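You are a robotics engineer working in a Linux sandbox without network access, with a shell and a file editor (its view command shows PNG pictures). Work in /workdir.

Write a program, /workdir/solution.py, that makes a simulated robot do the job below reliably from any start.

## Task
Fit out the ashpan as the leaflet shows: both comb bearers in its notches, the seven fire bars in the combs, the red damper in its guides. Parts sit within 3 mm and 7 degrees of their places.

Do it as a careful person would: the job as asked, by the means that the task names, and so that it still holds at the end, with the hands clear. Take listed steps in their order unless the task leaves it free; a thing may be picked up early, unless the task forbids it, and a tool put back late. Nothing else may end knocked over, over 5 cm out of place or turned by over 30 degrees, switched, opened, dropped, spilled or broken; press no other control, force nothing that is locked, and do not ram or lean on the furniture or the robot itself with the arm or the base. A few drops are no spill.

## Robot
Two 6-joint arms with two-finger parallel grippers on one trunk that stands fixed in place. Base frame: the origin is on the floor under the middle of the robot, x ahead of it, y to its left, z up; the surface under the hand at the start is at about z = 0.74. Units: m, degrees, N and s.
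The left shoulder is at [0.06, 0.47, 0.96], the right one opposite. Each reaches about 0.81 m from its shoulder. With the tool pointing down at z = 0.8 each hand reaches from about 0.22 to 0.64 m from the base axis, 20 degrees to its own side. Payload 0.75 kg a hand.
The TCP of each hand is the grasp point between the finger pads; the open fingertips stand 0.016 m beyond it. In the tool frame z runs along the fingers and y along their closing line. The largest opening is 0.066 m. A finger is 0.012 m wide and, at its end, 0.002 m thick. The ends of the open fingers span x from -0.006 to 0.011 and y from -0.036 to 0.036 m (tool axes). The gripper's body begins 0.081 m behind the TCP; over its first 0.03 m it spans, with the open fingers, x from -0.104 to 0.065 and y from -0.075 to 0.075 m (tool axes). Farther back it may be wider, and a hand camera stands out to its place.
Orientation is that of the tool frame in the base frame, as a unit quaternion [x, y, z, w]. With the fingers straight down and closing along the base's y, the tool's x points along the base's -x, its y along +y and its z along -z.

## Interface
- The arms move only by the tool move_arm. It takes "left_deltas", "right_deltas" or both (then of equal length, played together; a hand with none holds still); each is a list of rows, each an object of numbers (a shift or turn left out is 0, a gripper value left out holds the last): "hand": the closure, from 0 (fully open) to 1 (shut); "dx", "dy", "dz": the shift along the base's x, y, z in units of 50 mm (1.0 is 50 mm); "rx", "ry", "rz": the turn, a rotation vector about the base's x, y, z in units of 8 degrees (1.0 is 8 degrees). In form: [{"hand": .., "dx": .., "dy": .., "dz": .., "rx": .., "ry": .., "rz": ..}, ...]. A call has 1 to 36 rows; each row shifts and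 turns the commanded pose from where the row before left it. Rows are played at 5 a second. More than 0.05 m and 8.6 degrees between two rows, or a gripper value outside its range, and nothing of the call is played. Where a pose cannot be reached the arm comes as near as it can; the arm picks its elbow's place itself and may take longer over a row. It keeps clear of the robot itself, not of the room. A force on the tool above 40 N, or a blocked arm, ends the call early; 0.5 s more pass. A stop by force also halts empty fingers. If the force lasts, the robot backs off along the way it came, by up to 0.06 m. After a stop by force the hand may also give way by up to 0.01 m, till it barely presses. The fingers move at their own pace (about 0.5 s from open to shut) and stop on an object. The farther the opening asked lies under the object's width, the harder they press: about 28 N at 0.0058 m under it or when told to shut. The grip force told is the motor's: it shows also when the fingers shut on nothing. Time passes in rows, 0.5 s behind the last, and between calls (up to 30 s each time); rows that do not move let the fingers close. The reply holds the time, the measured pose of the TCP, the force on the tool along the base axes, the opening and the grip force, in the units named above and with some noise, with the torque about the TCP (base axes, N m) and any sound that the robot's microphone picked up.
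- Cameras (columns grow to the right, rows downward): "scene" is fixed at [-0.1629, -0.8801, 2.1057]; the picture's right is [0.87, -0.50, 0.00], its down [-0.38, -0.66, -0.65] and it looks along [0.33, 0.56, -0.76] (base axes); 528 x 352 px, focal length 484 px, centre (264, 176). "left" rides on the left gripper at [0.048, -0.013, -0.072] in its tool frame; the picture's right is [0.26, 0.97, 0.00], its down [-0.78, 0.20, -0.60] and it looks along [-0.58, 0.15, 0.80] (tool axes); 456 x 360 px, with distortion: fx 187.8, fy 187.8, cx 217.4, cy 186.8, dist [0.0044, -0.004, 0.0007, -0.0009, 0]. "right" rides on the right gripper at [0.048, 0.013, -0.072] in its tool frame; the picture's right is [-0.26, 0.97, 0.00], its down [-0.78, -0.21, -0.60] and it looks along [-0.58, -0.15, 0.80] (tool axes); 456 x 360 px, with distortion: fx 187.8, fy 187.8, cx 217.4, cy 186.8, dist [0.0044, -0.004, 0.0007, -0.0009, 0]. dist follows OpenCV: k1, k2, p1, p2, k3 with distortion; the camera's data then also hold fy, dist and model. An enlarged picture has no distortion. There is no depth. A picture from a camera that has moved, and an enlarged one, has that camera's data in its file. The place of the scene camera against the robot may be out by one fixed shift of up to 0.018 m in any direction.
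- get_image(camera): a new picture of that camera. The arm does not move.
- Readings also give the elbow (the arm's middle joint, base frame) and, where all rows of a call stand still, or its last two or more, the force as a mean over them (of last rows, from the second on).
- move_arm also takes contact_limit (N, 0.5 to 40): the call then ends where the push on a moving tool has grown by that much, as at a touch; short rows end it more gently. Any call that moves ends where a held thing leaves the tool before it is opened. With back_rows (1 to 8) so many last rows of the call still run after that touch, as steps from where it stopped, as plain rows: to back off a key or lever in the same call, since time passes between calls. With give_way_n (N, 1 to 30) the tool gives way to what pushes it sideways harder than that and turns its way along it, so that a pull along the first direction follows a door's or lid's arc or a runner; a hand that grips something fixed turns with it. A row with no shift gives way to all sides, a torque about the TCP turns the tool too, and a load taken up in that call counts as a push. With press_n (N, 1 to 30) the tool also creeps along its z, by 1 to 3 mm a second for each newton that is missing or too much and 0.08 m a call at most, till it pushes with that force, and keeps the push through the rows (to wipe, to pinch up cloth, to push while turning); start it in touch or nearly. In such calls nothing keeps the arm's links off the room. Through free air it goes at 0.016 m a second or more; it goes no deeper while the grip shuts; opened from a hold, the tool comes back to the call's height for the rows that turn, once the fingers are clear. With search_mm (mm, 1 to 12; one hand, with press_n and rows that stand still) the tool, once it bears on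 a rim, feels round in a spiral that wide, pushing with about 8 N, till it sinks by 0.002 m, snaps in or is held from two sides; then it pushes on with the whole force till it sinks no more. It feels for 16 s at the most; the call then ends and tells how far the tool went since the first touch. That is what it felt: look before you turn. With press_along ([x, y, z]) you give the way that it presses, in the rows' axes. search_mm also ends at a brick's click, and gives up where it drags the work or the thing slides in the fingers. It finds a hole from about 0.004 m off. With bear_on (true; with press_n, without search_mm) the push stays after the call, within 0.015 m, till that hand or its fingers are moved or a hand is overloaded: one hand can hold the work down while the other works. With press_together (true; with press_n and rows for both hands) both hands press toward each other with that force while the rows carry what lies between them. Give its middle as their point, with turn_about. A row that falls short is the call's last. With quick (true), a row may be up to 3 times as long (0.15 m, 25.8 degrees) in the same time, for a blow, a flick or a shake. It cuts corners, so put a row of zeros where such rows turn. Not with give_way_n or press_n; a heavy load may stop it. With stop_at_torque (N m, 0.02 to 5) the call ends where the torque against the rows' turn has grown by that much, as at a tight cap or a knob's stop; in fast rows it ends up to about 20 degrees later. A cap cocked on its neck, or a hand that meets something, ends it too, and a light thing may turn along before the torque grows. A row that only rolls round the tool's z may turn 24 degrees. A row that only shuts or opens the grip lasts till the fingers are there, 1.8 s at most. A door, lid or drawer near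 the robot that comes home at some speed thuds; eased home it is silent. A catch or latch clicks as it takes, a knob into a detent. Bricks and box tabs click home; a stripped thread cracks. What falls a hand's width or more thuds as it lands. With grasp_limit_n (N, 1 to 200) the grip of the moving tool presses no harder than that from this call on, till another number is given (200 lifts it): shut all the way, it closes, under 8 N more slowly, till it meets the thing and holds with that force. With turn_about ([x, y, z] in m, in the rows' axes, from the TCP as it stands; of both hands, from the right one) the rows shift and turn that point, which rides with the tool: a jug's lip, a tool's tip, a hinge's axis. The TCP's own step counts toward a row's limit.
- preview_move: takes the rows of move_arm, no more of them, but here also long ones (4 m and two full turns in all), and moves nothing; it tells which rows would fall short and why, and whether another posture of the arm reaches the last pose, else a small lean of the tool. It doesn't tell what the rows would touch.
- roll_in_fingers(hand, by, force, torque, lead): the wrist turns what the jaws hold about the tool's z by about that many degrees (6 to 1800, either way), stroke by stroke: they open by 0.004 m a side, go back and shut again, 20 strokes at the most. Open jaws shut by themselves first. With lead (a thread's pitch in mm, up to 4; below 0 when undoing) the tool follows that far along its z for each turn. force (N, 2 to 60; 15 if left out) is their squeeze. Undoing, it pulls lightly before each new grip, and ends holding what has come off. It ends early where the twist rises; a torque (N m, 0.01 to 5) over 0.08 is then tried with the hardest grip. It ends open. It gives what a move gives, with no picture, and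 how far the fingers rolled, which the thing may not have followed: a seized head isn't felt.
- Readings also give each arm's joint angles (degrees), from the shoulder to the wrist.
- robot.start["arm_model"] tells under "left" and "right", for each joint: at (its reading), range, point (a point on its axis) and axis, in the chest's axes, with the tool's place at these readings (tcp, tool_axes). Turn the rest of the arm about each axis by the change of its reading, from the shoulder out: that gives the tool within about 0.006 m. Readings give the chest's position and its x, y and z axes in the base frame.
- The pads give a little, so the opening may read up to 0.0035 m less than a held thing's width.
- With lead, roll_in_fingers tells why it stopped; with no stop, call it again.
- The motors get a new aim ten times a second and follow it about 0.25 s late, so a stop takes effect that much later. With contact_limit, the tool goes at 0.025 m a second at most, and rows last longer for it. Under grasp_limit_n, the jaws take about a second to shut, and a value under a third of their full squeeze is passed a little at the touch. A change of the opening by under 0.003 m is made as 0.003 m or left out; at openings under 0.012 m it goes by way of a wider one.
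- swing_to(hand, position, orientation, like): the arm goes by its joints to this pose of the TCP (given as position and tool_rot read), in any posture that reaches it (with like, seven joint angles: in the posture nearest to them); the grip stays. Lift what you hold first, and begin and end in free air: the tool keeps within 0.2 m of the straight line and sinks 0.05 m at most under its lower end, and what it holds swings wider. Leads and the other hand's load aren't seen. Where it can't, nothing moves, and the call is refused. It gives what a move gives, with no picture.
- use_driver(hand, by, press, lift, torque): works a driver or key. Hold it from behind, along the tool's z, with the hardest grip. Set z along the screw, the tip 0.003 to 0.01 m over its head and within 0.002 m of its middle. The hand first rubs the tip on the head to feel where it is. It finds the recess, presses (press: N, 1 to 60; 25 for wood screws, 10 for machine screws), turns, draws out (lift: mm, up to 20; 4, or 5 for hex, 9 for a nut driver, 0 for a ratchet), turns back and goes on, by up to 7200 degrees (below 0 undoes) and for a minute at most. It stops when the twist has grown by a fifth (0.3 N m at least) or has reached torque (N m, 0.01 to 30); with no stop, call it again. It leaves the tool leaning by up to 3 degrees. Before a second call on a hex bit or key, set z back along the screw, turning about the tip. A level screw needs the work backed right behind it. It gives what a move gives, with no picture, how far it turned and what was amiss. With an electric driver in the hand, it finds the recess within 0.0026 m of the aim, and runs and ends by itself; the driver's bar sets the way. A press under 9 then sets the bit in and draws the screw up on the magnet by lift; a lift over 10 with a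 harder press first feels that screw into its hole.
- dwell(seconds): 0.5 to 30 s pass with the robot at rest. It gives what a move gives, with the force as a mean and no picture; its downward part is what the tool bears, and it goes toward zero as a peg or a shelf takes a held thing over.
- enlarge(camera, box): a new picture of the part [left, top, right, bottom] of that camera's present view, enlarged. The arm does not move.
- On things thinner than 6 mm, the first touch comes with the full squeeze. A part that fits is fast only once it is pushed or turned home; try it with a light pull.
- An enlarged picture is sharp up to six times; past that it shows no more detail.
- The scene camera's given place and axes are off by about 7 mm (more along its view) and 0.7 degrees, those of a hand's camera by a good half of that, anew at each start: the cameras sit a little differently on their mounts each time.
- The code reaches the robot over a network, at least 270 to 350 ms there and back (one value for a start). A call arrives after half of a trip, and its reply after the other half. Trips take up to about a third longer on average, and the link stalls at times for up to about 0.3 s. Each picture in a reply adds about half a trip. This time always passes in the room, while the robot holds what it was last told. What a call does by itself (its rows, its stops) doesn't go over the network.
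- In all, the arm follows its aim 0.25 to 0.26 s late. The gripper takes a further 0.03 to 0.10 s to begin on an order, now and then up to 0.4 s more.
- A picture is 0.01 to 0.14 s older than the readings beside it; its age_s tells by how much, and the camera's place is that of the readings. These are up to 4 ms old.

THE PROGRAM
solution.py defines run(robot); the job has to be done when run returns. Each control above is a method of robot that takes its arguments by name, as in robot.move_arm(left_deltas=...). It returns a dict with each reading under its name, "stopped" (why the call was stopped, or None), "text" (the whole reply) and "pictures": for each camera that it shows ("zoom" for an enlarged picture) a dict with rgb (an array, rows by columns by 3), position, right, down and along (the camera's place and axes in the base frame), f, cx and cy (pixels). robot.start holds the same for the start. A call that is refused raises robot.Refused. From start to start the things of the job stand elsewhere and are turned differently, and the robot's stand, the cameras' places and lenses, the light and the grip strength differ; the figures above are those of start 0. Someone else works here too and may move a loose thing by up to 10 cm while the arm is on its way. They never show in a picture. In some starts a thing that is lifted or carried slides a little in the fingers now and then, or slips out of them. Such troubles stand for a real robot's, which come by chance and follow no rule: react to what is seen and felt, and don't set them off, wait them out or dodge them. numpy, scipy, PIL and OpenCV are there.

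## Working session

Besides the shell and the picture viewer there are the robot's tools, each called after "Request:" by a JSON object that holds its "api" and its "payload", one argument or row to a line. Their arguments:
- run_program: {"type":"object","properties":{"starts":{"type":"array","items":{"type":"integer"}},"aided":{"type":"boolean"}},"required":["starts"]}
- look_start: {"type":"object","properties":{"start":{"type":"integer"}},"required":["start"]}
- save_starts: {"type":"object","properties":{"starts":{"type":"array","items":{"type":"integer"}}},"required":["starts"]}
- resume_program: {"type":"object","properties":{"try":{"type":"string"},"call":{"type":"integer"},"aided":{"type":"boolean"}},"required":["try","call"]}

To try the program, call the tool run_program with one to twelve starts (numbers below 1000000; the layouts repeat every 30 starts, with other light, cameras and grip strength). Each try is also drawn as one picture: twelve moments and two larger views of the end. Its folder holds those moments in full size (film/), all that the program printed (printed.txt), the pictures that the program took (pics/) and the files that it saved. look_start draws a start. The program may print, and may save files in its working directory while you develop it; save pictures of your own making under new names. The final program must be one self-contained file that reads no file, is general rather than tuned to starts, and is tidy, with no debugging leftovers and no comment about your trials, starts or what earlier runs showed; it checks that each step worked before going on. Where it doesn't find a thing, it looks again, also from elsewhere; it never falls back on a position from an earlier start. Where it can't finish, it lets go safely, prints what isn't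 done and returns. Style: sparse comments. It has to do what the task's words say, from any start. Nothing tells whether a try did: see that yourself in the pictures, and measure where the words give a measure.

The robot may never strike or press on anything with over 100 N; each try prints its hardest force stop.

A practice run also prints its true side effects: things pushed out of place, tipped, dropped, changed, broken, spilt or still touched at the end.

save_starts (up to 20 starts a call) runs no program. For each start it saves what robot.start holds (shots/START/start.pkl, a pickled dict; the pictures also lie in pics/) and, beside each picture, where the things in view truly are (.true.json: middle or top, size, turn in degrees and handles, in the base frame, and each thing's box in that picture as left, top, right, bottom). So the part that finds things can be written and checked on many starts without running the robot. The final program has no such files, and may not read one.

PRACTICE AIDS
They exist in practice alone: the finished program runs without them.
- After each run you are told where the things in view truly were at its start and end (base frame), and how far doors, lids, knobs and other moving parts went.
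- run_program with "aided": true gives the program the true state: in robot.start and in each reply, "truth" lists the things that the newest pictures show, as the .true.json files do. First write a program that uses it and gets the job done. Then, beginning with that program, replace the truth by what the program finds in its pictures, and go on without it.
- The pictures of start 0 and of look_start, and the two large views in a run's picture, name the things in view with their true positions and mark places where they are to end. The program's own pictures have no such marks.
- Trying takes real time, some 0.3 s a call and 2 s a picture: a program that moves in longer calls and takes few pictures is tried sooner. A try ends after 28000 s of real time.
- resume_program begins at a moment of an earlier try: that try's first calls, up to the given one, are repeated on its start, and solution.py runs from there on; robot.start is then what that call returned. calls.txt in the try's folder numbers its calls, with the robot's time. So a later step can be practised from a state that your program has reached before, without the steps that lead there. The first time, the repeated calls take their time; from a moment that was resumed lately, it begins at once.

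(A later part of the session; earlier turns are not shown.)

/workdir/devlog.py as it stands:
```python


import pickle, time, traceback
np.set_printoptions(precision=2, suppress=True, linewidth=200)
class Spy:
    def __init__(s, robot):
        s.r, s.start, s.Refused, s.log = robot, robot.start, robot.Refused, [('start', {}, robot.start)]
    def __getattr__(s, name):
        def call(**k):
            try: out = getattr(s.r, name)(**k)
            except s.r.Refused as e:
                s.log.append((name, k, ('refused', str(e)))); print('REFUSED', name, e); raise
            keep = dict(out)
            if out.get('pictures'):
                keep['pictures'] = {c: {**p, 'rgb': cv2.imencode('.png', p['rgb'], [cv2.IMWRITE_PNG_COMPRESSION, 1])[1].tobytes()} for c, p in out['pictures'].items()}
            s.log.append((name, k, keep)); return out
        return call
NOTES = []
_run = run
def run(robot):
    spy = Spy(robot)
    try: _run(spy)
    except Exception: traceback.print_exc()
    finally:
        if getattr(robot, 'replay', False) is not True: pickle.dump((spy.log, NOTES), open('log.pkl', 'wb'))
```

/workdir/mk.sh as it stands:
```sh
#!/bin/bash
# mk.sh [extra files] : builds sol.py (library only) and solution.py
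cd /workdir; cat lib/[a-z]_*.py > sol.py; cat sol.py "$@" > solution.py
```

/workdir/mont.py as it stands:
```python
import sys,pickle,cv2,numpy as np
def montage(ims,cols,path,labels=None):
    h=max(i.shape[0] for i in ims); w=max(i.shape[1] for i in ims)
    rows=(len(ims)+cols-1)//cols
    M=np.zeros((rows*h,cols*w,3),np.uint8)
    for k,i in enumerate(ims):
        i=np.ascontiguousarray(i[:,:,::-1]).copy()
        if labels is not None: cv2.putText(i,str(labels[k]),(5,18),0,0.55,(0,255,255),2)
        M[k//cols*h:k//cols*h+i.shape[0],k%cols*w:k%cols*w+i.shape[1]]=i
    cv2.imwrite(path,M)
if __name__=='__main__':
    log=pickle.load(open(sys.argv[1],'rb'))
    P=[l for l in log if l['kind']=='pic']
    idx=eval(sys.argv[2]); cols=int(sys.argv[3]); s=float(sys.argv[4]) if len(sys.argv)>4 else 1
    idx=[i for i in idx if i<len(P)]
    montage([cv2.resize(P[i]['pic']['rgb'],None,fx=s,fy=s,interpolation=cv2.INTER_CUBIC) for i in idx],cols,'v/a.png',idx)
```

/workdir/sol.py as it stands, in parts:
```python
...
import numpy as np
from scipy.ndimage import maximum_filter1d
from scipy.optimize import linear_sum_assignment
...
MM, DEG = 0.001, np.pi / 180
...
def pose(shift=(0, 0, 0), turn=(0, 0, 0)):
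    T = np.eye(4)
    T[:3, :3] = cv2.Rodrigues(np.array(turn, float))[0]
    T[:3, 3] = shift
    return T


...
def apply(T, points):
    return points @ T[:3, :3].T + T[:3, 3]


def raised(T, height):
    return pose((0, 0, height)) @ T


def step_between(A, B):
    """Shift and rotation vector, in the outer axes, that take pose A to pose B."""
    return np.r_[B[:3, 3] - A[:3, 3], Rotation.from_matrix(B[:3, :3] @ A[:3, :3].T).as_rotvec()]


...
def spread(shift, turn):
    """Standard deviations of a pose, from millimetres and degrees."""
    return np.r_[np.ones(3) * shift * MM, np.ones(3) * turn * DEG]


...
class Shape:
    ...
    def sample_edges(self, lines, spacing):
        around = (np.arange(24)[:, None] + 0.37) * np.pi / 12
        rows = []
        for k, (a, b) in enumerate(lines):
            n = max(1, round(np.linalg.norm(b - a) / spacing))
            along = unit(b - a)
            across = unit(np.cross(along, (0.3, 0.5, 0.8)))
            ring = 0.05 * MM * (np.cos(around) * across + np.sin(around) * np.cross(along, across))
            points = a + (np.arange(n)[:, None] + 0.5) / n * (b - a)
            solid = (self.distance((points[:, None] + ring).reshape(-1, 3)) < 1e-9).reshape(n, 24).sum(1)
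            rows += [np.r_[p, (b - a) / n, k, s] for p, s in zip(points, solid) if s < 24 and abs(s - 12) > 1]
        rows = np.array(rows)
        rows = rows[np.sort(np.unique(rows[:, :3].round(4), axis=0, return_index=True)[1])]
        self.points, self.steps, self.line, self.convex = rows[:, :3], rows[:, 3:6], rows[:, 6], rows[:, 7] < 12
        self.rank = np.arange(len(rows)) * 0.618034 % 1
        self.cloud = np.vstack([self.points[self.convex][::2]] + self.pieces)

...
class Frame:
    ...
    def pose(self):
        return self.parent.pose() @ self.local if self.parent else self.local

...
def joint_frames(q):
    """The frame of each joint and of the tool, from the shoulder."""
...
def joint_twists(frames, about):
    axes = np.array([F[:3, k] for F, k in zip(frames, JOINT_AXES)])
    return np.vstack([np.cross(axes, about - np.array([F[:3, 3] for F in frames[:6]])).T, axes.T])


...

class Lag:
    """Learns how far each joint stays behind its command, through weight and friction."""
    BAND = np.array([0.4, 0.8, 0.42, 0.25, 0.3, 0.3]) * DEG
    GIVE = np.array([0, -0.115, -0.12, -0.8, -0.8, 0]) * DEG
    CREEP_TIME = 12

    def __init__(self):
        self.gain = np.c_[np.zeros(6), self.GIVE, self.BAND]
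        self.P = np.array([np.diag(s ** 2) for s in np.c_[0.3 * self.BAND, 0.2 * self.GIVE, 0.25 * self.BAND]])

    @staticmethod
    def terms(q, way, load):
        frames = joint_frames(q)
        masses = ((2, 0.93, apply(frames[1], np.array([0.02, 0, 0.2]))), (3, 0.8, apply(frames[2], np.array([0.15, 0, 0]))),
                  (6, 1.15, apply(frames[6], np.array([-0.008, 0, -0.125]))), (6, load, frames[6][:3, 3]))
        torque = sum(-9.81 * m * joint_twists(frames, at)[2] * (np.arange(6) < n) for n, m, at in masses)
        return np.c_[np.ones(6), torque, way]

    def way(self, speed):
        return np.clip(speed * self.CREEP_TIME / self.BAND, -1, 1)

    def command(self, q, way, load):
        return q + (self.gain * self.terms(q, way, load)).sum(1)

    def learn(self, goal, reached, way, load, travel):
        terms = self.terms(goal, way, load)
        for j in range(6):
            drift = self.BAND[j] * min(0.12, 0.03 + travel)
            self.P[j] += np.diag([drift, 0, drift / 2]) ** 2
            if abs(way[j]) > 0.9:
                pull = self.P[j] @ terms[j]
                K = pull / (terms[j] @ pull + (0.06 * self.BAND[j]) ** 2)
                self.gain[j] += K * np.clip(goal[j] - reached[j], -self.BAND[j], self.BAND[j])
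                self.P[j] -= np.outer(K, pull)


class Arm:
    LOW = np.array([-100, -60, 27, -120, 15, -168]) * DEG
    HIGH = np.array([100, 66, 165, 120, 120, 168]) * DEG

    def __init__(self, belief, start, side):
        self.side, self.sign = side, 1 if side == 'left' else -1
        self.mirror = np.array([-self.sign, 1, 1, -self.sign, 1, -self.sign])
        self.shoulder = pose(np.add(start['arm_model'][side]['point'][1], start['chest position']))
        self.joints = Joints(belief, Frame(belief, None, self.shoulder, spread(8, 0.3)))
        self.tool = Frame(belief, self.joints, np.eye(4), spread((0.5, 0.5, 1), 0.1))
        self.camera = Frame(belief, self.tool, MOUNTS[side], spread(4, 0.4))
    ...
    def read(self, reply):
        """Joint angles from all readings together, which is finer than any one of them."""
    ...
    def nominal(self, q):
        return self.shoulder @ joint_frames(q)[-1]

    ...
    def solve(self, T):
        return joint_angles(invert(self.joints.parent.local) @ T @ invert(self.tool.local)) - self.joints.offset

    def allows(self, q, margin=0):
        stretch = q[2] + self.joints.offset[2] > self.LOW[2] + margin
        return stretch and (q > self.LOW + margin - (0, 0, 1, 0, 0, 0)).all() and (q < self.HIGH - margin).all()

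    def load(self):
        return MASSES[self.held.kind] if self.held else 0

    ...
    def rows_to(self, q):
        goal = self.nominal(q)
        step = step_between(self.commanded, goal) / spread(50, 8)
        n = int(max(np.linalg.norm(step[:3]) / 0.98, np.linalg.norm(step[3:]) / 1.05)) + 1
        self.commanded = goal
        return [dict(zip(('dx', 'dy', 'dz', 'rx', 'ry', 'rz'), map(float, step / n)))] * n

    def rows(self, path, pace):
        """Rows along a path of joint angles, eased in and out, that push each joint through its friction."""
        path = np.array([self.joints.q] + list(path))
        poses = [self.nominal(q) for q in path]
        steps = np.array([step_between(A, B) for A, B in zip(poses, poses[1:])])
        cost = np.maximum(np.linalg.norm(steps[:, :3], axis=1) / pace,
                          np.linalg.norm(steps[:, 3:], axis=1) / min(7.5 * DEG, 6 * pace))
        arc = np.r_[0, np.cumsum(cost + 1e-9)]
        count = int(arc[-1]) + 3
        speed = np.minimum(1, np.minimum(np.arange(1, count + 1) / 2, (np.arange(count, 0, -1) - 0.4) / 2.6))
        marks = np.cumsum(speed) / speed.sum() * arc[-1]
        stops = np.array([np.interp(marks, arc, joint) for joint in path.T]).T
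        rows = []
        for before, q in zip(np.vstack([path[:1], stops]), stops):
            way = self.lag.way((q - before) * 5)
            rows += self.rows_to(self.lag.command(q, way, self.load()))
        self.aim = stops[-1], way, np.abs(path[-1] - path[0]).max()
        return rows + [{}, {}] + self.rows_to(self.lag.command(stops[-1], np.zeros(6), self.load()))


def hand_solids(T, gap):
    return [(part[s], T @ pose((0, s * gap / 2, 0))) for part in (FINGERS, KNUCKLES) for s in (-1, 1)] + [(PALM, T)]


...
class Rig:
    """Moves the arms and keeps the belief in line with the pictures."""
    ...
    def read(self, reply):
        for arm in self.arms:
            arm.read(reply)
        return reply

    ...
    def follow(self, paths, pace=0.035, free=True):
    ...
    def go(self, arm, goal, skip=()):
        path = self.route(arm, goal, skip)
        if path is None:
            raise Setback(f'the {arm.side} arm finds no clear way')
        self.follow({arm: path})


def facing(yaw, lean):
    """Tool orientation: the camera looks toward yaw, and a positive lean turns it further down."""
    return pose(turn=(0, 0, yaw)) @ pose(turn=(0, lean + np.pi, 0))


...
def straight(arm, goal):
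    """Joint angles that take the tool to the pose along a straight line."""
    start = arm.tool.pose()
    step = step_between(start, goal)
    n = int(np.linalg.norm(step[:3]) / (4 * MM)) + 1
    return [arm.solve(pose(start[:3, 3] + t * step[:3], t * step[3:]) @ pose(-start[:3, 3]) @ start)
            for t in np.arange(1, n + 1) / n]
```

Request:
{"api": "run_program", "payload": {
  "starts": [0]
}}

```text
start 0: the program ran to its end; ended at 108 s after 76 calls; force stops 0; side effects: none; picture: runs/013_start0/film.png
truly, at the start (base frame, m): ashpan middle [0.384, 0.011, 0.765], turned -97.0 degrees; comb bearer middle [0.395, -0.207, 0.775], turned 0.0 degrees; comb bearer middle [0.395, -0.24, 0.775], turned 0.0 degrees; fire bar middle [0.395, 0.263, 0.764], turned 0.0 degrees; fire bar middle [0.395, 0.23, 0.764], turned 0.0 degrees; fire bar middle [0.395, 0.197, 0.764], turned 0.0 degrees; fire bar middle [0.31, 0.365, 0.754], turned 143.0 degrees; fire bar middle [0.395, 0.131, 0.764], turned 0.0 degrees; fire bar middle [0.395, -0.141, 0.764], turned 0.0 degrees; fire bar middle [0.395, -0.174, 0.764], turned 0.0 degrees; damper slide middle [0.395, -0.273, 0.782], turned 0.0 degrees
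truly, at the end (base frame, m): ashpan middle [0.384, 0.011, 0.765], turned -97.0 degrees; comb bearer middle [0.395, -0.207, 0.775], turned 0.0 degrees; comb bearer middle [0.395, -0.24, 0.775], turned 0.0 degrees; fire bar middle [0.395, 0.263, 0.764], turned 0.0 degrees; fire bar middle [0.395, 0.23, 0.764], turned 0.0 degrees; fire bar middle [0.395, 0.197, 0.764], turned 0.0 degrees; fire bar middle [0.31, 0.365, 0.754], turned 143.0 degrees; fire bar middle [0.395, 0.131, 0.764], turned 0.0 degrees; fire bar middle [0.395, -0.141, 0.764], turned 0.0 degrees; fire bar middle [0.395, -0.174, 0.764], turned 0.0 degrees; damper slide middle [0.395, -0.273, 0.782], turned 0.0 degrees; scrap tray middle [0.575, 0.57, 0.754], turned -90.0 degrees; firegrate leaflet middle [0.798, 0.029, 0.873], turned -79.0 degrees
```

```bash
cd /workdir && cat > an6.py <<'EOF'
from sol import *
import pickle,sys
np.set_printoptions(precision=2,suppress=True,linewidth=200)
log,N=pickle.load(open(sys.argv[1],'rb'))
for tag in dict.fromkeys(n[0] for n in N):
    print(tag); print(np.array([np.r_[(n[2]-n[1])/DEG,step_between(joint_frames(n[1])[-1],joint_frames(n[2])[-1])/spread(1,1),n[3]] for n in N if n[0]==tag]))
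EOF
python an6.py runs/013_start0/log.pkl
```

```text
swup
[[ -0.02   0.44   1.13  -0.22  -0.1   -0.41  -3.16  -5.64  -9.7   -1.44   0.73   0.49  12.9 ]
 [ -0.1    0.45   1.02  -0.05  -0.13  -0.43  -2.66  -5.33  -9.36  -1.24   0.79   0.37  15.  ]
 [ -0.18   0.5    0.95   0.08  -0.12  -0.51  -2.24  -5.46  -9.52  -1.19   0.88   0.3   17.1 ]
 [  0.04   0.52   1.04  -0.41  -0.11   0.02  -2.83  -5.15  -9.71  -1.38   0.55   0.22  19.1 ]
 [ -0.1    0.51   1.02  -0.2   -0.13  -0.3   -2.3   -5.62  -9.72  -1.33   0.7    0.3   21.2 ]
 [ -0.15   0.47   1.12  -0.07  -0.24  -0.33  -2.42  -5.81 -10.03  -1.23   0.79   0.26  23.3 ]]
swback
[[  0.16   2.05  -0.03   0.24   0.22   0.57  -3.72  -1.59 -18.56  -1.45   1.47  -0.54  13.9 ]
 [  0.1    1.97  -0.05   0.36   0.21   0.18  -3.45  -1.68 -17.94  -1.44   1.52  -0.29  16.  ]
 [  0.05   2.05  -0.17   0.47   0.28   0.08  -3.19  -1.54 -18.04  -1.42   1.6   -0.3   18.1 ]
 [  0.16   2.07  -0.13   0.12   0.31   0.37  -3.24  -1.61 -18.13  -1.59   1.39  -0.33  20.2 ]
 [  0.13   2.08  -0.16   0.26   0.27   0.27  -3.24  -1.4  -18.2   -1.51   1.46  -0.32  22.2 ]
 [  0.13   2.07  -0.15   0.36   0.3    0.36  -3.53  -1.38 -18.24  -1.44   1.54  -0.44  24.3 ]]
tiny0.002
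[[  0.12   2.03  -0.06   0.35   0.21   0.26  -3.54  -1.56 -18.38  -1.45   1.53  -0.33  25.3 ]
 [  0.1    1.99  -0.03   0.35   0.21   0.25  -3.55  -1.75 -18.22  -1.45   1.53  -0.34  26.3 ]
 [  0.1    1.98  -0.02   0.35   0.22   0.25  -3.53  -1.83 -18.14  -1.46   1.53  -0.35  27.3 ]
 [  0.09   1.98  -0.02   0.34   0.22   0.25  -3.44  -1.91 -18.14  -1.46   1.53  -0.35  28.3 ]
 [  0.09   1.94   0.04   0.34   0.2    0.25  -3.57  -2.05 -18.07  -1.46   1.53  -0.35  29.3 ]
 [  0.08   1.93   0.03   0.35   0.2    0.18  -3.55  -2.05 -17.97  -1.47   1.54  -0.3   30.3 ]]
tiny0.02
[[  0.07   1.9    0.06   0.35   0.2    0.17  -3.57  -2.16 -17.81  -1.46   1.53  -0.3   31.3 ]
 [  0.07   1.88   0.07   0.35   0.21   0.17  -3.55  -2.24 -17.73  -1.47   1.53  -0.3   32.3 ]
 [  0.06   1.87   0.07   0.35   0.22   0.17  -3.54  -2.31 -17.64  -1.47   1.53  -0.31  33.3 ]
 [  0.06   1.85   0.12   0.35   0.19   0.17  -3.6   -2.38 -17.65  -1.46   1.53  -0.3   34.3 ]
 [  0.05   1.82   0.11   0.34   0.2    0.16  -3.42  -2.47 -17.39  -1.45   1.5   -0.31  35.3 ]
 [  0.05   1.79   0.13   0.34   0.19   0.16  -3.45  -2.5  -17.22  -1.44   1.5   -0.31  36.3 ]]
tiny0.1
[[  0.04   1.78   0.14   0.34   0.2    0.16  -3.44  -2.57 -17.14  -1.44   1.5   -0.31  37.3 ]
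 [  0.04   1.77   0.13   0.34   0.21   0.16  -3.43  -2.57 -17.05  -1.44   1.49  -0.31  38.3 ]
 [  0.03   1.76   0.13   0.33   0.21   0.16  -3.34  -2.65 -16.96  -1.44   1.49  -0.32  39.3 ]
 [  0.03   1.75   0.14   0.31   0.21   0.16  -3.31  -2.63 -16.86  -1.44   1.46  -0.31  40.3 ]
 [  0.02   1.75   0.15   0.31   0.21   0.16  -3.29  -2.79 -16.95  -1.46   1.47  -0.32  41.3 ]
 [  0.02   1.72   0.17   0.31   0.21   0.16  -3.32  -2.83 -16.78  -1.44   1.46  -0.32  42.3 ]]
tiny0.3
[[  0.04   1.71   0.18   0.25   0.21   0.17  -3.29  -2.83 -16.69  -1.48   1.42  -0.3   43.3 ]
 [  0.02   1.69   0.21   0.25   0.18   0.17  -3.2   -2.96 -16.61  -1.45   1.41  -0.3   44.3 ]
 [  0.02   1.67   0.21   0.25   0.18   0.17  -3.19  -2.95 -16.44  -1.44   1.4   -0.3   45.3 ]
 [  0.04   1.65   0.23   0.26   0.2    0.17  -3.43  -2.92 -16.37  -1.45   1.42  -0.29  46.3 ]
 [  0.04   1.64   0.23   0.26   0.21   0.17  -3.42  -2.91 -16.28  -1.44   1.41  -0.29  47.3 ]
 [  0.03   1.63   0.22   0.27   0.18   0.17  -3.32  -2.87 -16.17  -1.41   1.4   -0.3   48.3 ]]
tiny1
[[  0.03   1.6    0.23   0.28   0.27   0.09  -3.45  -3.15 -15.99  -1.49   1.44  -0.26  49.3 ]
 [  0.02   1.59   0.22   0.28   0.27   0.09  -3.37  -3.15 -15.89  -1.48   1.43  -0.27  50.3 ]
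 [  0.01   1.57   0.22   0.27   0.28   0.08  -3.27  -3.23 -15.72  -1.48   1.42  -0.27  51.3 ]
 [  0.01   1.57   0.22   0.27   0.29   0.08  -3.27  -3.23 -15.63  -1.47   1.41  -0.27  52.3 ]
 [  0.     1.55   0.23   0.27   0.3    0.08  -3.25  -3.3  -15.55  -1.48   1.41  -0.28  53.3 ]
 [  0.     1.54   0.23   0.27   0.3    0.08  -3.25  -3.3  -15.47  -1.47   1.41  -0.28  54.3 ]]
turn
[[  0.01   1.51   0.22   0.25  -0.12  -0.03  -2.53  -1.94 -14.97  -1.14   1.19  -0.03  55.3 ]
 [  0.     1.5    0.25   0.14   0.1   -0.03  -2.66  -2.89 -15.    -1.4    1.22  -0.06  56.3 ]
 [ -0.     1.48   0.26   0.14   0.11  -0.03  -2.65  -2.97 -14.92  -1.4    1.21  -0.06  57.3 ]
 [ -0.     1.48   0.26   0.14   0.11  -0.03  -2.65  -2.97 -14.92  -1.4    1.21  -0.06  58.3 ]
 [ -0.     1.48   0.26   0.14   0.11  -0.04  -2.64  -2.96 -14.84  -1.4    1.21  -0.06  59.3 ]
 [ -0.     1.47   0.26   0.14   0.11  -0.04  -2.64  -2.96 -14.75  -1.39   1.21  -0.06  60.3 ]]
many
[[  0.01   1.45   0.23   0.14   0.19  -0.04  -2.75  -2.98 -14.54  -1.42   1.22  -0.07  63.1 ]
 [  0.01   1.43   0.24   0.14   0.21  -0.04  -2.81  -3.04 -14.38  -1.43   1.22  -0.08  65.9 ]
 [  0.01   1.38   0.27   0.15   0.21  -0.04  -2.83  -3.15 -14.12  -1.42   1.21  -0.08  68.7 ]
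 [  0.01   1.36   0.27   0.14   0.22  -0.04  -2.82  -3.14 -13.95  -1.41   1.2   -0.08  71.5 ]
 [  0.01   1.36   0.27   0.14   0.22  -0.04  -2.81  -3.13 -13.86  -1.4    1.2   -0.08  74.3 ]
 [  0.     1.35   0.26   0.14   0.22  -0.05  -2.73  -3.14 -13.77  -1.4    1.19  -0.08  77.1 ]]
hand
[[  0.01   1.34   0.27  -0.01   0.3    0.09  -2.55  -3.59 -13.64  -1.5    1.11  -0.17  78.3 ]
 [ -0.01   1.34   0.25   0.16   0.1    0.1   -2.49  -2.73 -13.63  -1.22   1.13  -0.2   79.5 ]
 [  0.01   1.32   0.29   0.05   0.21   0.08  -2.62  -3.27 -13.58  -1.39   1.11  -0.15  80.7 ]
 [ -0.     1.29   0.3    0.09   0.5    0.09  -3.06  -4.19 -13.48  -1.59   1.25  -0.29  81.9 ]
 [  0.01   1.3    0.26  -0.03   0.1    0.09  -2.13  -2.9  -13.1   -1.3    0.97  -0.1   83.1 ]
 [  0.     1.3    0.3    0.27   0.11   0.09  -2.97  -2.72 -13.59  -1.18   1.22  -0.22  84.3 ]]
clup
[[ -0.22   0.37   1.24   0.03  -0.2   -0.33  -2.58  -6.63  -9.87  -1.23   0.9    0.14  86.3 ]
 [ -0.1    0.52   0.89  -0.22   0.11  -0.03  -2.24  -5.82  -9.23  -1.37   0.71  -0.01  90.3 ]
 [ -0.19   0.56   0.86  -0.22   0.03  -0.02  -1.44  -6.05  -9.41  -1.31   0.68  -0.09  94.3 ]
 [ -0.27   0.54   0.94   0.12   0.12  -0.03  -2.11  -6.68  -9.92  -1.25   1.    -0.33  98.3 ]
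 [ -0.22   0.4    1.27   0.05  -0.3   -0.12  -2.56  -6.42 -10.23  -1.11   0.88  -0.04 102.2 ]
 [ -0.23   0.56   0.93  -0.25   0.1   -0.03  -1.41  -6.85  -9.69  -1.43   0.73  -0.13 106.2 ]]
clback
[[  0.31   1.98   0.08   0.05   0.21   0.37  -4.5   -1.24 -18.32  -1.65   1.36  -0.12  88.3 ]
 [  0.36   2.09  -0.35   0.26   0.8    0.31  -4.96  -0.79 -17.5   -1.8    1.59  -0.29  92.3 ]
 [  0.19   1.7    0.46   0.35  -0.24   0.17  -4.75  -1.54 -17.96  -1.26   1.45  -0.04  96.3 ]
 [  0.26   2.01  -0.02   0.38   0.39  -0.02  -4.96  -1.32 -18.48  -1.7    1.66   0.   100.2 ]
 [  0.11   1.77   0.44   0.28  -0.32  -0.11  -3.94  -1.9  -18.42  -1.37   1.41   0.21 104.2 ]
 [  0.18   1.73   0.36   0.03   0.     0.17  -4.    -2.38 -17.55  -1.59   1.29   0.01 108.2 ]]
```

```bash
cd /workdir && python - <<'EOF'
s=open('lib/c_arm.py').read()
a=s.index('class Lag:'); b=s.index('class Arm:')
s=s[:a]+'''class Lag:
    """Learns how far each joint stays behind its command, through weight and friction."""
    BAND = np.array([0.32, 0.8, 0.42, 0.2, 0.25, 0.22]) * DEG
    GIVE = np.array([0, -0.115, -0.12, -0.8, -0.8, 0]) * DEG
    LEAST_STEP = np.array([0.06, 0.08, 0.14, 0.14, 0.16, 0.16]) * DEG

    def __init__(self):
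        self.gain = np.c_[np.zeros(6), self.GIVE, self.BAND]
        self.P = np.diag(np.c_[0.3 * self.BAND, 0.2 * self.GIVE, 0.25 * self.BAND].ravel() ** 2)

    @staticmethod
    def terms(q, way, load):
        frames = joint_frames(q)
        masses = ((2, 0.93, apply(frames[1], np.array([0.02, 0, 0.2]))), (3, 0.8, apply(frames[2], np.array([0.15, 0, 0]))),
                  (6, 1.15, apply(frames[6], np.array([-0.008, 0, -0.125]))), (6, load, frames[6][:3, 3]))
        torque = sum(-9.81 * m * joint_twists(frames, at)[2] * (np.arange(6) < n) for n, m, at in masses)
        return np.c_[np.ones(6), torque, way]

    def command(self, q, way, load):
        return q + (self.gain * self.terms(q, way, load)).sum(1)

    def learn(self, goal, reached, way, load, travel):
        frames = joint_frames(goal)
        noise = np.linalg.pinv(joint_twists(frames, frames[-1][:3, 3]) / spread(0.6, 0.2)[:, None])
        R = noise @ noise.T + np.diag(np.where(np.abs(way) < 1, DEG, 0.06 * DEG) ** 2)
        A = block_diag(*self.terms(goal, way, load))
        self.P += np.diag(np.outer(self.BAND * min(0.06, 0.02 + travel / 2), (1, 0, 0.5)).ravel() ** 2)
        K = self.P @ A.T @ np.linalg.inv(A @ self.P @ A.T + R)
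        self.gain += (K @ np.clip(goal - reached, -0.7 * DEG, 0.7 * DEG)).reshape(6, 3)
        self.P -= K @ A @ self.P


'''+s[b:]
a=s.index('        rows = []\n        for before'); b=s.index('def hand_solids')
s=s[:a]+'''        rows, way = [], np.zeros(6)
        for before, q in zip(np.vstack([path[:1], stops]), stops):
            way = np.clip(way + (q - before) / Lag.LEAST_STEP, -1, 1)
            rows += self.rows_to(self.lag.command(q, way, self.load()))
        self.aim = stops[-1], way, np.abs(path[-1] - path[0]).max()
        return rows + [{}]


'''+s[b:]
s=s.replace("count = int(arc[-1]) + 3","count = int(arc[-1]) + self.EXTRA").replace("class Arm:\n","class Arm:\n    EXTRA = 3\n")
open('lib/c_arm.py','w').write(s)
s=open('lib/a_geom.py').read()
s=s.replace("from scipy.ndimage","from scipy.linalg import block_diag\nfrom scipy.ndimage")
open('lib/a_geom.py','w').write(s)
EOF
cat > x_servo4.py <<'EOF'

def run(robot):
    rig=Rig(robot)
    L,R=rig.arms
    mode=int(abs(robot.start['left_position'][0]*1e4))%1
    home=np.array([10,-5,105,0,75,0])*DEG
    rig.go(L,home*L.mirror)
    import copy
    lags={m:Lag() for m in ('rows3','rows1','swing')}
    def move(T,m,tag):
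        q=R.solve(T); q0=R.joints.q.copy()
        if m=='swing':
            way=np.clip((q-q0)/Lag.LEAST_STEP,-1,1); c=R.lag.command(q,way,0); C=R.nominal(c)
            r=rig.read(robot.swing_to(hand='right',position=C[:3,3].tolist(),orientation=Rotation.from_matrix(C[:3,:3]).as_quat().tolist(),like=np.insert(c*R.mirror/DEG,2,0).tolist()))
            R.commanded=C; R.lag.learn(q,R.joints.q,way,0,np.abs(q-q0).max())
        else:
            R.EXTRA=int(m[-1]); rig.follow({R:straight(R,T)},pace=.01)
        NOTES.append((m,tag,q0,q,R.joints.q.copy(),R.lag.gain.copy()))
    rng=np.random.default_rng(3); n=0
    while n<18:
        T=facing(rng.uniform(-180,180)*DEG,rng.uniform(-10,30)*DEG); T[:3,3]=(rng.uniform(.33,.5),rng.uniform(-.25,.05),.89); q=R.solve(T)
        if not (R.allows(q,5*DEG) and R.allows(R.solve(raised(T,-.04)),5*DEG)): continue
        m=list(lags)[n%3]; n+=1; R.lag=lags[m]; R.EXTRA=3
        q0=R.joints.q.copy(); rig.go(R,q); NOTES.append((m,'far',q0,q,R.joints.q.copy(),R.lag.gain.copy()))
        for rep in range(2):
            rig.read(robot.dwell(seconds=1))
            T=pose(np.r_[rng.normal(size=2)*1.5*MM,0])@T
            move(raised(T,-.025),m,'down'); move(raised(T,-.033),m,'in')
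            if rep==0: move(T,m,'up')
        move(raised(T,-.033),m,'fix'); move(T,m,'up')
EOF
./mk.sh x_servo4.py devlog.py
cat > an7.py <<'EOF'
from sol import *
import pickle,sys
np.set_printoptions(precision=2,suppress=True,linewidth=200)
N=sum([pickle.load(open(f,'rb'))[1] for f in sys.argv[1:]],[])
for m in dict.fromkeys(n[0] for n in N):
  for tag in dict.fromkeys(n[1] for n in N):
    E=np.array([np.r_[(n[4]-n[3])/DEG,step_between(joint_frames(n[3])[-1],joint_frames(n[4])[-1])/spread(1,1)] for n in N if n[:2]==(m,tag)])
    if len(E): print(m,tag.ljust(5),len(E),'rms',np.sqrt((E**2).mean(0)),'max',np.abs(E[:,6:9]).max(0),'meanz %.2f'%E[:,8].mean())
  print([n for n in N if n[0]==m][-1][5].T/DEG)
EOF
```

```text
(no output)
```

Request:
{"api": "run_program", "payload": {
  "starts": [0,1]
}}

```text
start 0: the program ran to its end; ended at 334 s after 183 calls; force stops 0; side effects: none; picture: runs/014_start0/film.png
truly, at the start (base frame, m): ashpan middle [0.384, 0.011, 0.765], turned -97.0 degrees; comb bearer middle [0.395, -0.207, 0.775], turned 0.0 degrees; comb bearer middle [0.395, -0.24, 0.775], turned 0.0 degrees; fire bar middle [0.395, 0.263, 0.764], turned 0.0 degrees; fire bar middle [0.395, 0.23, 0.764], turned 0.0 degrees; fire bar middle [0.395, 0.197, 0.764], turned 0.0 degrees; fire bar middle [0.31, 0.365, 0.754], turned 143.0 degrees; fire bar middle [0.395, 0.131, 0.764], turned 0.0 degrees; fire bar middle [0.395, -0.141, 0.764], turned 0.0 degrees; fire bar middle [0.395, -0.174, 0.764], turned 0.0 degrees; damper slide middle [0.395, -0.273, 0.782], turned 0.0 degrees
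truly, at the end (base frame, m): ashpan middle [0.384, 0.011, 0.765], turned -97.0 degrees; comb bearer middle [0.395, -0.207, 0.775], turned 0.0 degrees; comb bearer middle [0.395, -0.24, 0.775], turned 0.0 degrees; fire bar middle [0.395, 0.263, 0.764], turned 0.0 degrees; fire bar middle [0.395, 0.23, 0.764], turned 0.0 degrees; fire bar middle [0.395, 0.197, 0.764], turned 0.0 degrees; fire bar middle [0.31, 0.365, 0.754], turned 143.0 degrees; fire bar middle [0.395, 0.131, 0.764], turned 0.0 degrees; fire bar middle [0.395, -0.141, 0.764], turned 0.0 degrees; fire bar middle [0.395, -0.174, 0.764], turned 0.0 degrees; damper slide middle [0.395, -0.273, 0.782], turned 0.0 degrees; scrap tray middle [0.575, 0.57, 0.754], turned -90.0 degrees

start 1: the program ran to its end; ended at 340 s after 183 calls; force stops 0; side effects: none; picture: runs/014_start1/film.png
truly, at the start (base frame, m): ashpan middle [0.36, 0.028, 0.765], turned -83.0 degrees; comb bearer middle [0.345, -0.157, 0.775], turned 0.0 degrees; comb bearer middle [0.345, -0.19, 0.775], turned 0.0 degrees; fire bar middle [0.213, 0.371, 0.754], turned -74.0 degrees; fire bar middle [0.345, 0.28, 0.764], turned 0.0 degrees; fire bar middle [0.345, 0.247, 0.764], turned 0.0 degrees; fire bar middle [0.345, 0.214, 0.764], turned 0.0 degrees; fire bar middle [0.345, 0.181, 0.764], turned 0.0 degrees; fire bar middle [0.345, -0.091, 0.764], turned 0.0 degrees; fire bar middle [0.345, -0.124, 0.764], turned 0.0 degrees; damper slide middle [0.345, -0.223, 0.782], turned 0.0 degrees; firegrate leaflet middle [0.706, 0.151, 0.873], turned -91.0 degrees
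truly, at the end (base frame, m): ashpan middle [0.36, 0.028, 0.765], turned -83.0 degrees; comb bearer middle [0.345, -0.157, 0.775], turned 0.0 degrees; comb bearer middle [0.345, -0.19, 0.775], turned 0.0 degrees; fire bar middle [0.213, 0.371, 0.754], turned -74.0 degrees; fire bar middle [0.345, 0.28, 0.764], turned 0.0 degrees; fire bar middle [0.345, 0.247, 0.764], turned 0.0 degrees; fire bar middle [0.345, 0.214, 0.764], turned 0.0 degrees; fire bar middle [0.345, 0.181, 0.764], turned 0.0 degrees; fire bar middle [0.345, -0.091, 0.764], turned 0.0 degrees; fire bar middle [0.345, -0.124, 0.764], turned 0.0 degrees; damper slide middle [0.345, -0.223, 0.782], turned 0.0 degrees; scrap tray middle [0.525, 0.62, 0.754], turned -90.0 degrees; firegrate leaflet middle [0.706, 0.151, 0.873], turned -91.0 degrees
```

```bash
cd /workdir; python an7.py runs/014_start*/log.pkl
```

```text
rows3 far   12 rms [0.06 0.17 0.2  0.2  0.23 0.21 0.46 0.63 1.17 0.16 0.18 0.15] max [0.73 1.22 2.84] meanz -0.22
rows3 down  24 rms [0.07 0.13 0.37 0.15 0.29 0.21 0.65 0.62 1.42 0.12 0.12 0.15] max [1.28 1.39 5.93] meanz -0.32
rows3 in    24 rms [0.05 0.2  0.26 0.16 0.24 0.2  0.42 0.43 1.01 0.16 0.14 0.17] max [0.98 1.06 2.34] meanz -0.08
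rows3 up    24 rms [0.05 0.18 0.31 0.17 0.27 0.2  0.6  0.55 0.67 0.16 0.17 0.17] max [1.48 1.27 1.52] meanz -0.04
rows3 fix   12 rms [0.04 0.12 0.21 0.18 0.24 0.15 0.57 0.39 0.95 0.12 0.14 0.13] max [1.17 0.82 2.17] meanz 0.42
[[ 0.03 -0.09 -0.04  0.11 -0.01  0.07]
 [ 0.   -0.12 -0.12 -0.82 -0.71  0.  ]
 [ 0.29  0.73  0.46  0.15  0.09  0.26]]
rows1 far   12 rms [0.12 0.13 0.16 0.15 0.23 0.16 0.64 0.8  0.82 0.14 0.17 0.15] max [1.11 1.59 1.74] meanz 0.25
rows1 down  24 rms [0.06 0.16 0.21 0.14 0.21 0.16 0.64 0.54 0.95 0.15 0.11 0.12] max [1.33 1.62 2.41] meanz -0.17
rows1 in    24 rms [0.04 0.14 0.24 0.12 0.23 0.13 0.53 0.54 0.86 0.12 0.12 0.12] max [1.32 1.32 2.39] meanz -0.08
rows1 up    24 rms [0.06 0.15 0.25 0.14 0.22 0.14 0.55 0.72 0.87 0.18 0.14 0.1 ] max [1.23 1.25 1.91] meanz 0.02
rows1 fix   12 rms [0.06 0.09 0.15 0.11 0.16 0.15 0.45 0.57 0.82 0.13 0.13 0.14] max [0.78 1.65 2.21] meanz -0.28
[[ 0.02 -0.16  0.05  0.05 -0.09  0.01]
 [ 0.   -0.12 -0.12 -0.7  -0.79  0.  ]
 [ 0.29  0.69  0.55  0.15  0.15  0.24]]
swing far   12 rms [0.07 0.26 0.39 0.21 0.36 0.13 0.58 0.6  0.88 0.27 0.19 0.14] max [0.96 1.11 1.48] meanz 0.14
swing down  24 rms [0.06 0.17 0.25 0.1  0.25 0.16 0.4  0.46 0.95 0.19 0.14 0.13] max [0.71 1.38 2.71] meanz 0.49
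swing in    24 rms [0.06 0.14 0.26 0.1  0.25 0.16 0.4  0.61 0.68 0.16 0.12 0.16] max [0.81 1.67 1.4 ] meanz -0.34
swing up    24 rms [0.05 0.13 0.19 0.1  0.21 0.12 0.4  0.41 0.53 0.14 0.14 0.12] max [0.99 0.95 1.27] meanz 0.07
swing fix   12 rms [0.07 0.11 0.18 0.12 0.19 0.15 0.59 0.54 0.77 0.17 0.16 0.14] max [1.05 0.78 1.58] meanz -0.25
[[ 0.02 -0.06 -0.03  0.06 -0.06 -0.02]
 [ 0.   -0.12 -0.11 -0.69 -0.7   0.  ]
 [ 0.29  0.75  0.52  0.16  0.12  0.31]]
```

```bash
cd /workdir && sed -i 's/int(arc\[-1\]) + self.EXTRA/int(arc[-1]) + 2/; /^    EXTRA = 3$/d' lib/c_arm.py && ls runs/010_start18/pics | head -40 && python - <<'EOF'
import cv2,glob
from mont import montage
fs=sorted(glob.glob('runs/010_start18/pics/*.png'))
fs=[f for f in fs if not f.split('/')[-1].startswith('000')]
montage([cv2.imread(f)[:,:,::-1] for f in fs],4,'v/a.png',[f[-13:] for f in fs])
fs=[f'shots/{i}/pics/000_scene.png' for i in (1,5,9,13,18,22,25,27,29)]
montage([cv2.imread(f)[:,:,::-1] for f in fs],3,'v/b.png',fs)
EOF
```

```text
000_left.json
000_left.png
000_right.json
000_right.png
000_scene.json
000_scene.png
006_right.json
006_right.png
009_right.json
009_right.png
012_right.json
012_right.png
016_right.json
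016_right.png
020_right.json
020_right.png
023_right.json
023_right.png
027_left.json
027_left.png
030_left.json
030_left.png
033_left.json
033_left.png
037_left.json
037_left.png
041_left.json
041_left.png
044_left.json
044_left.png
```

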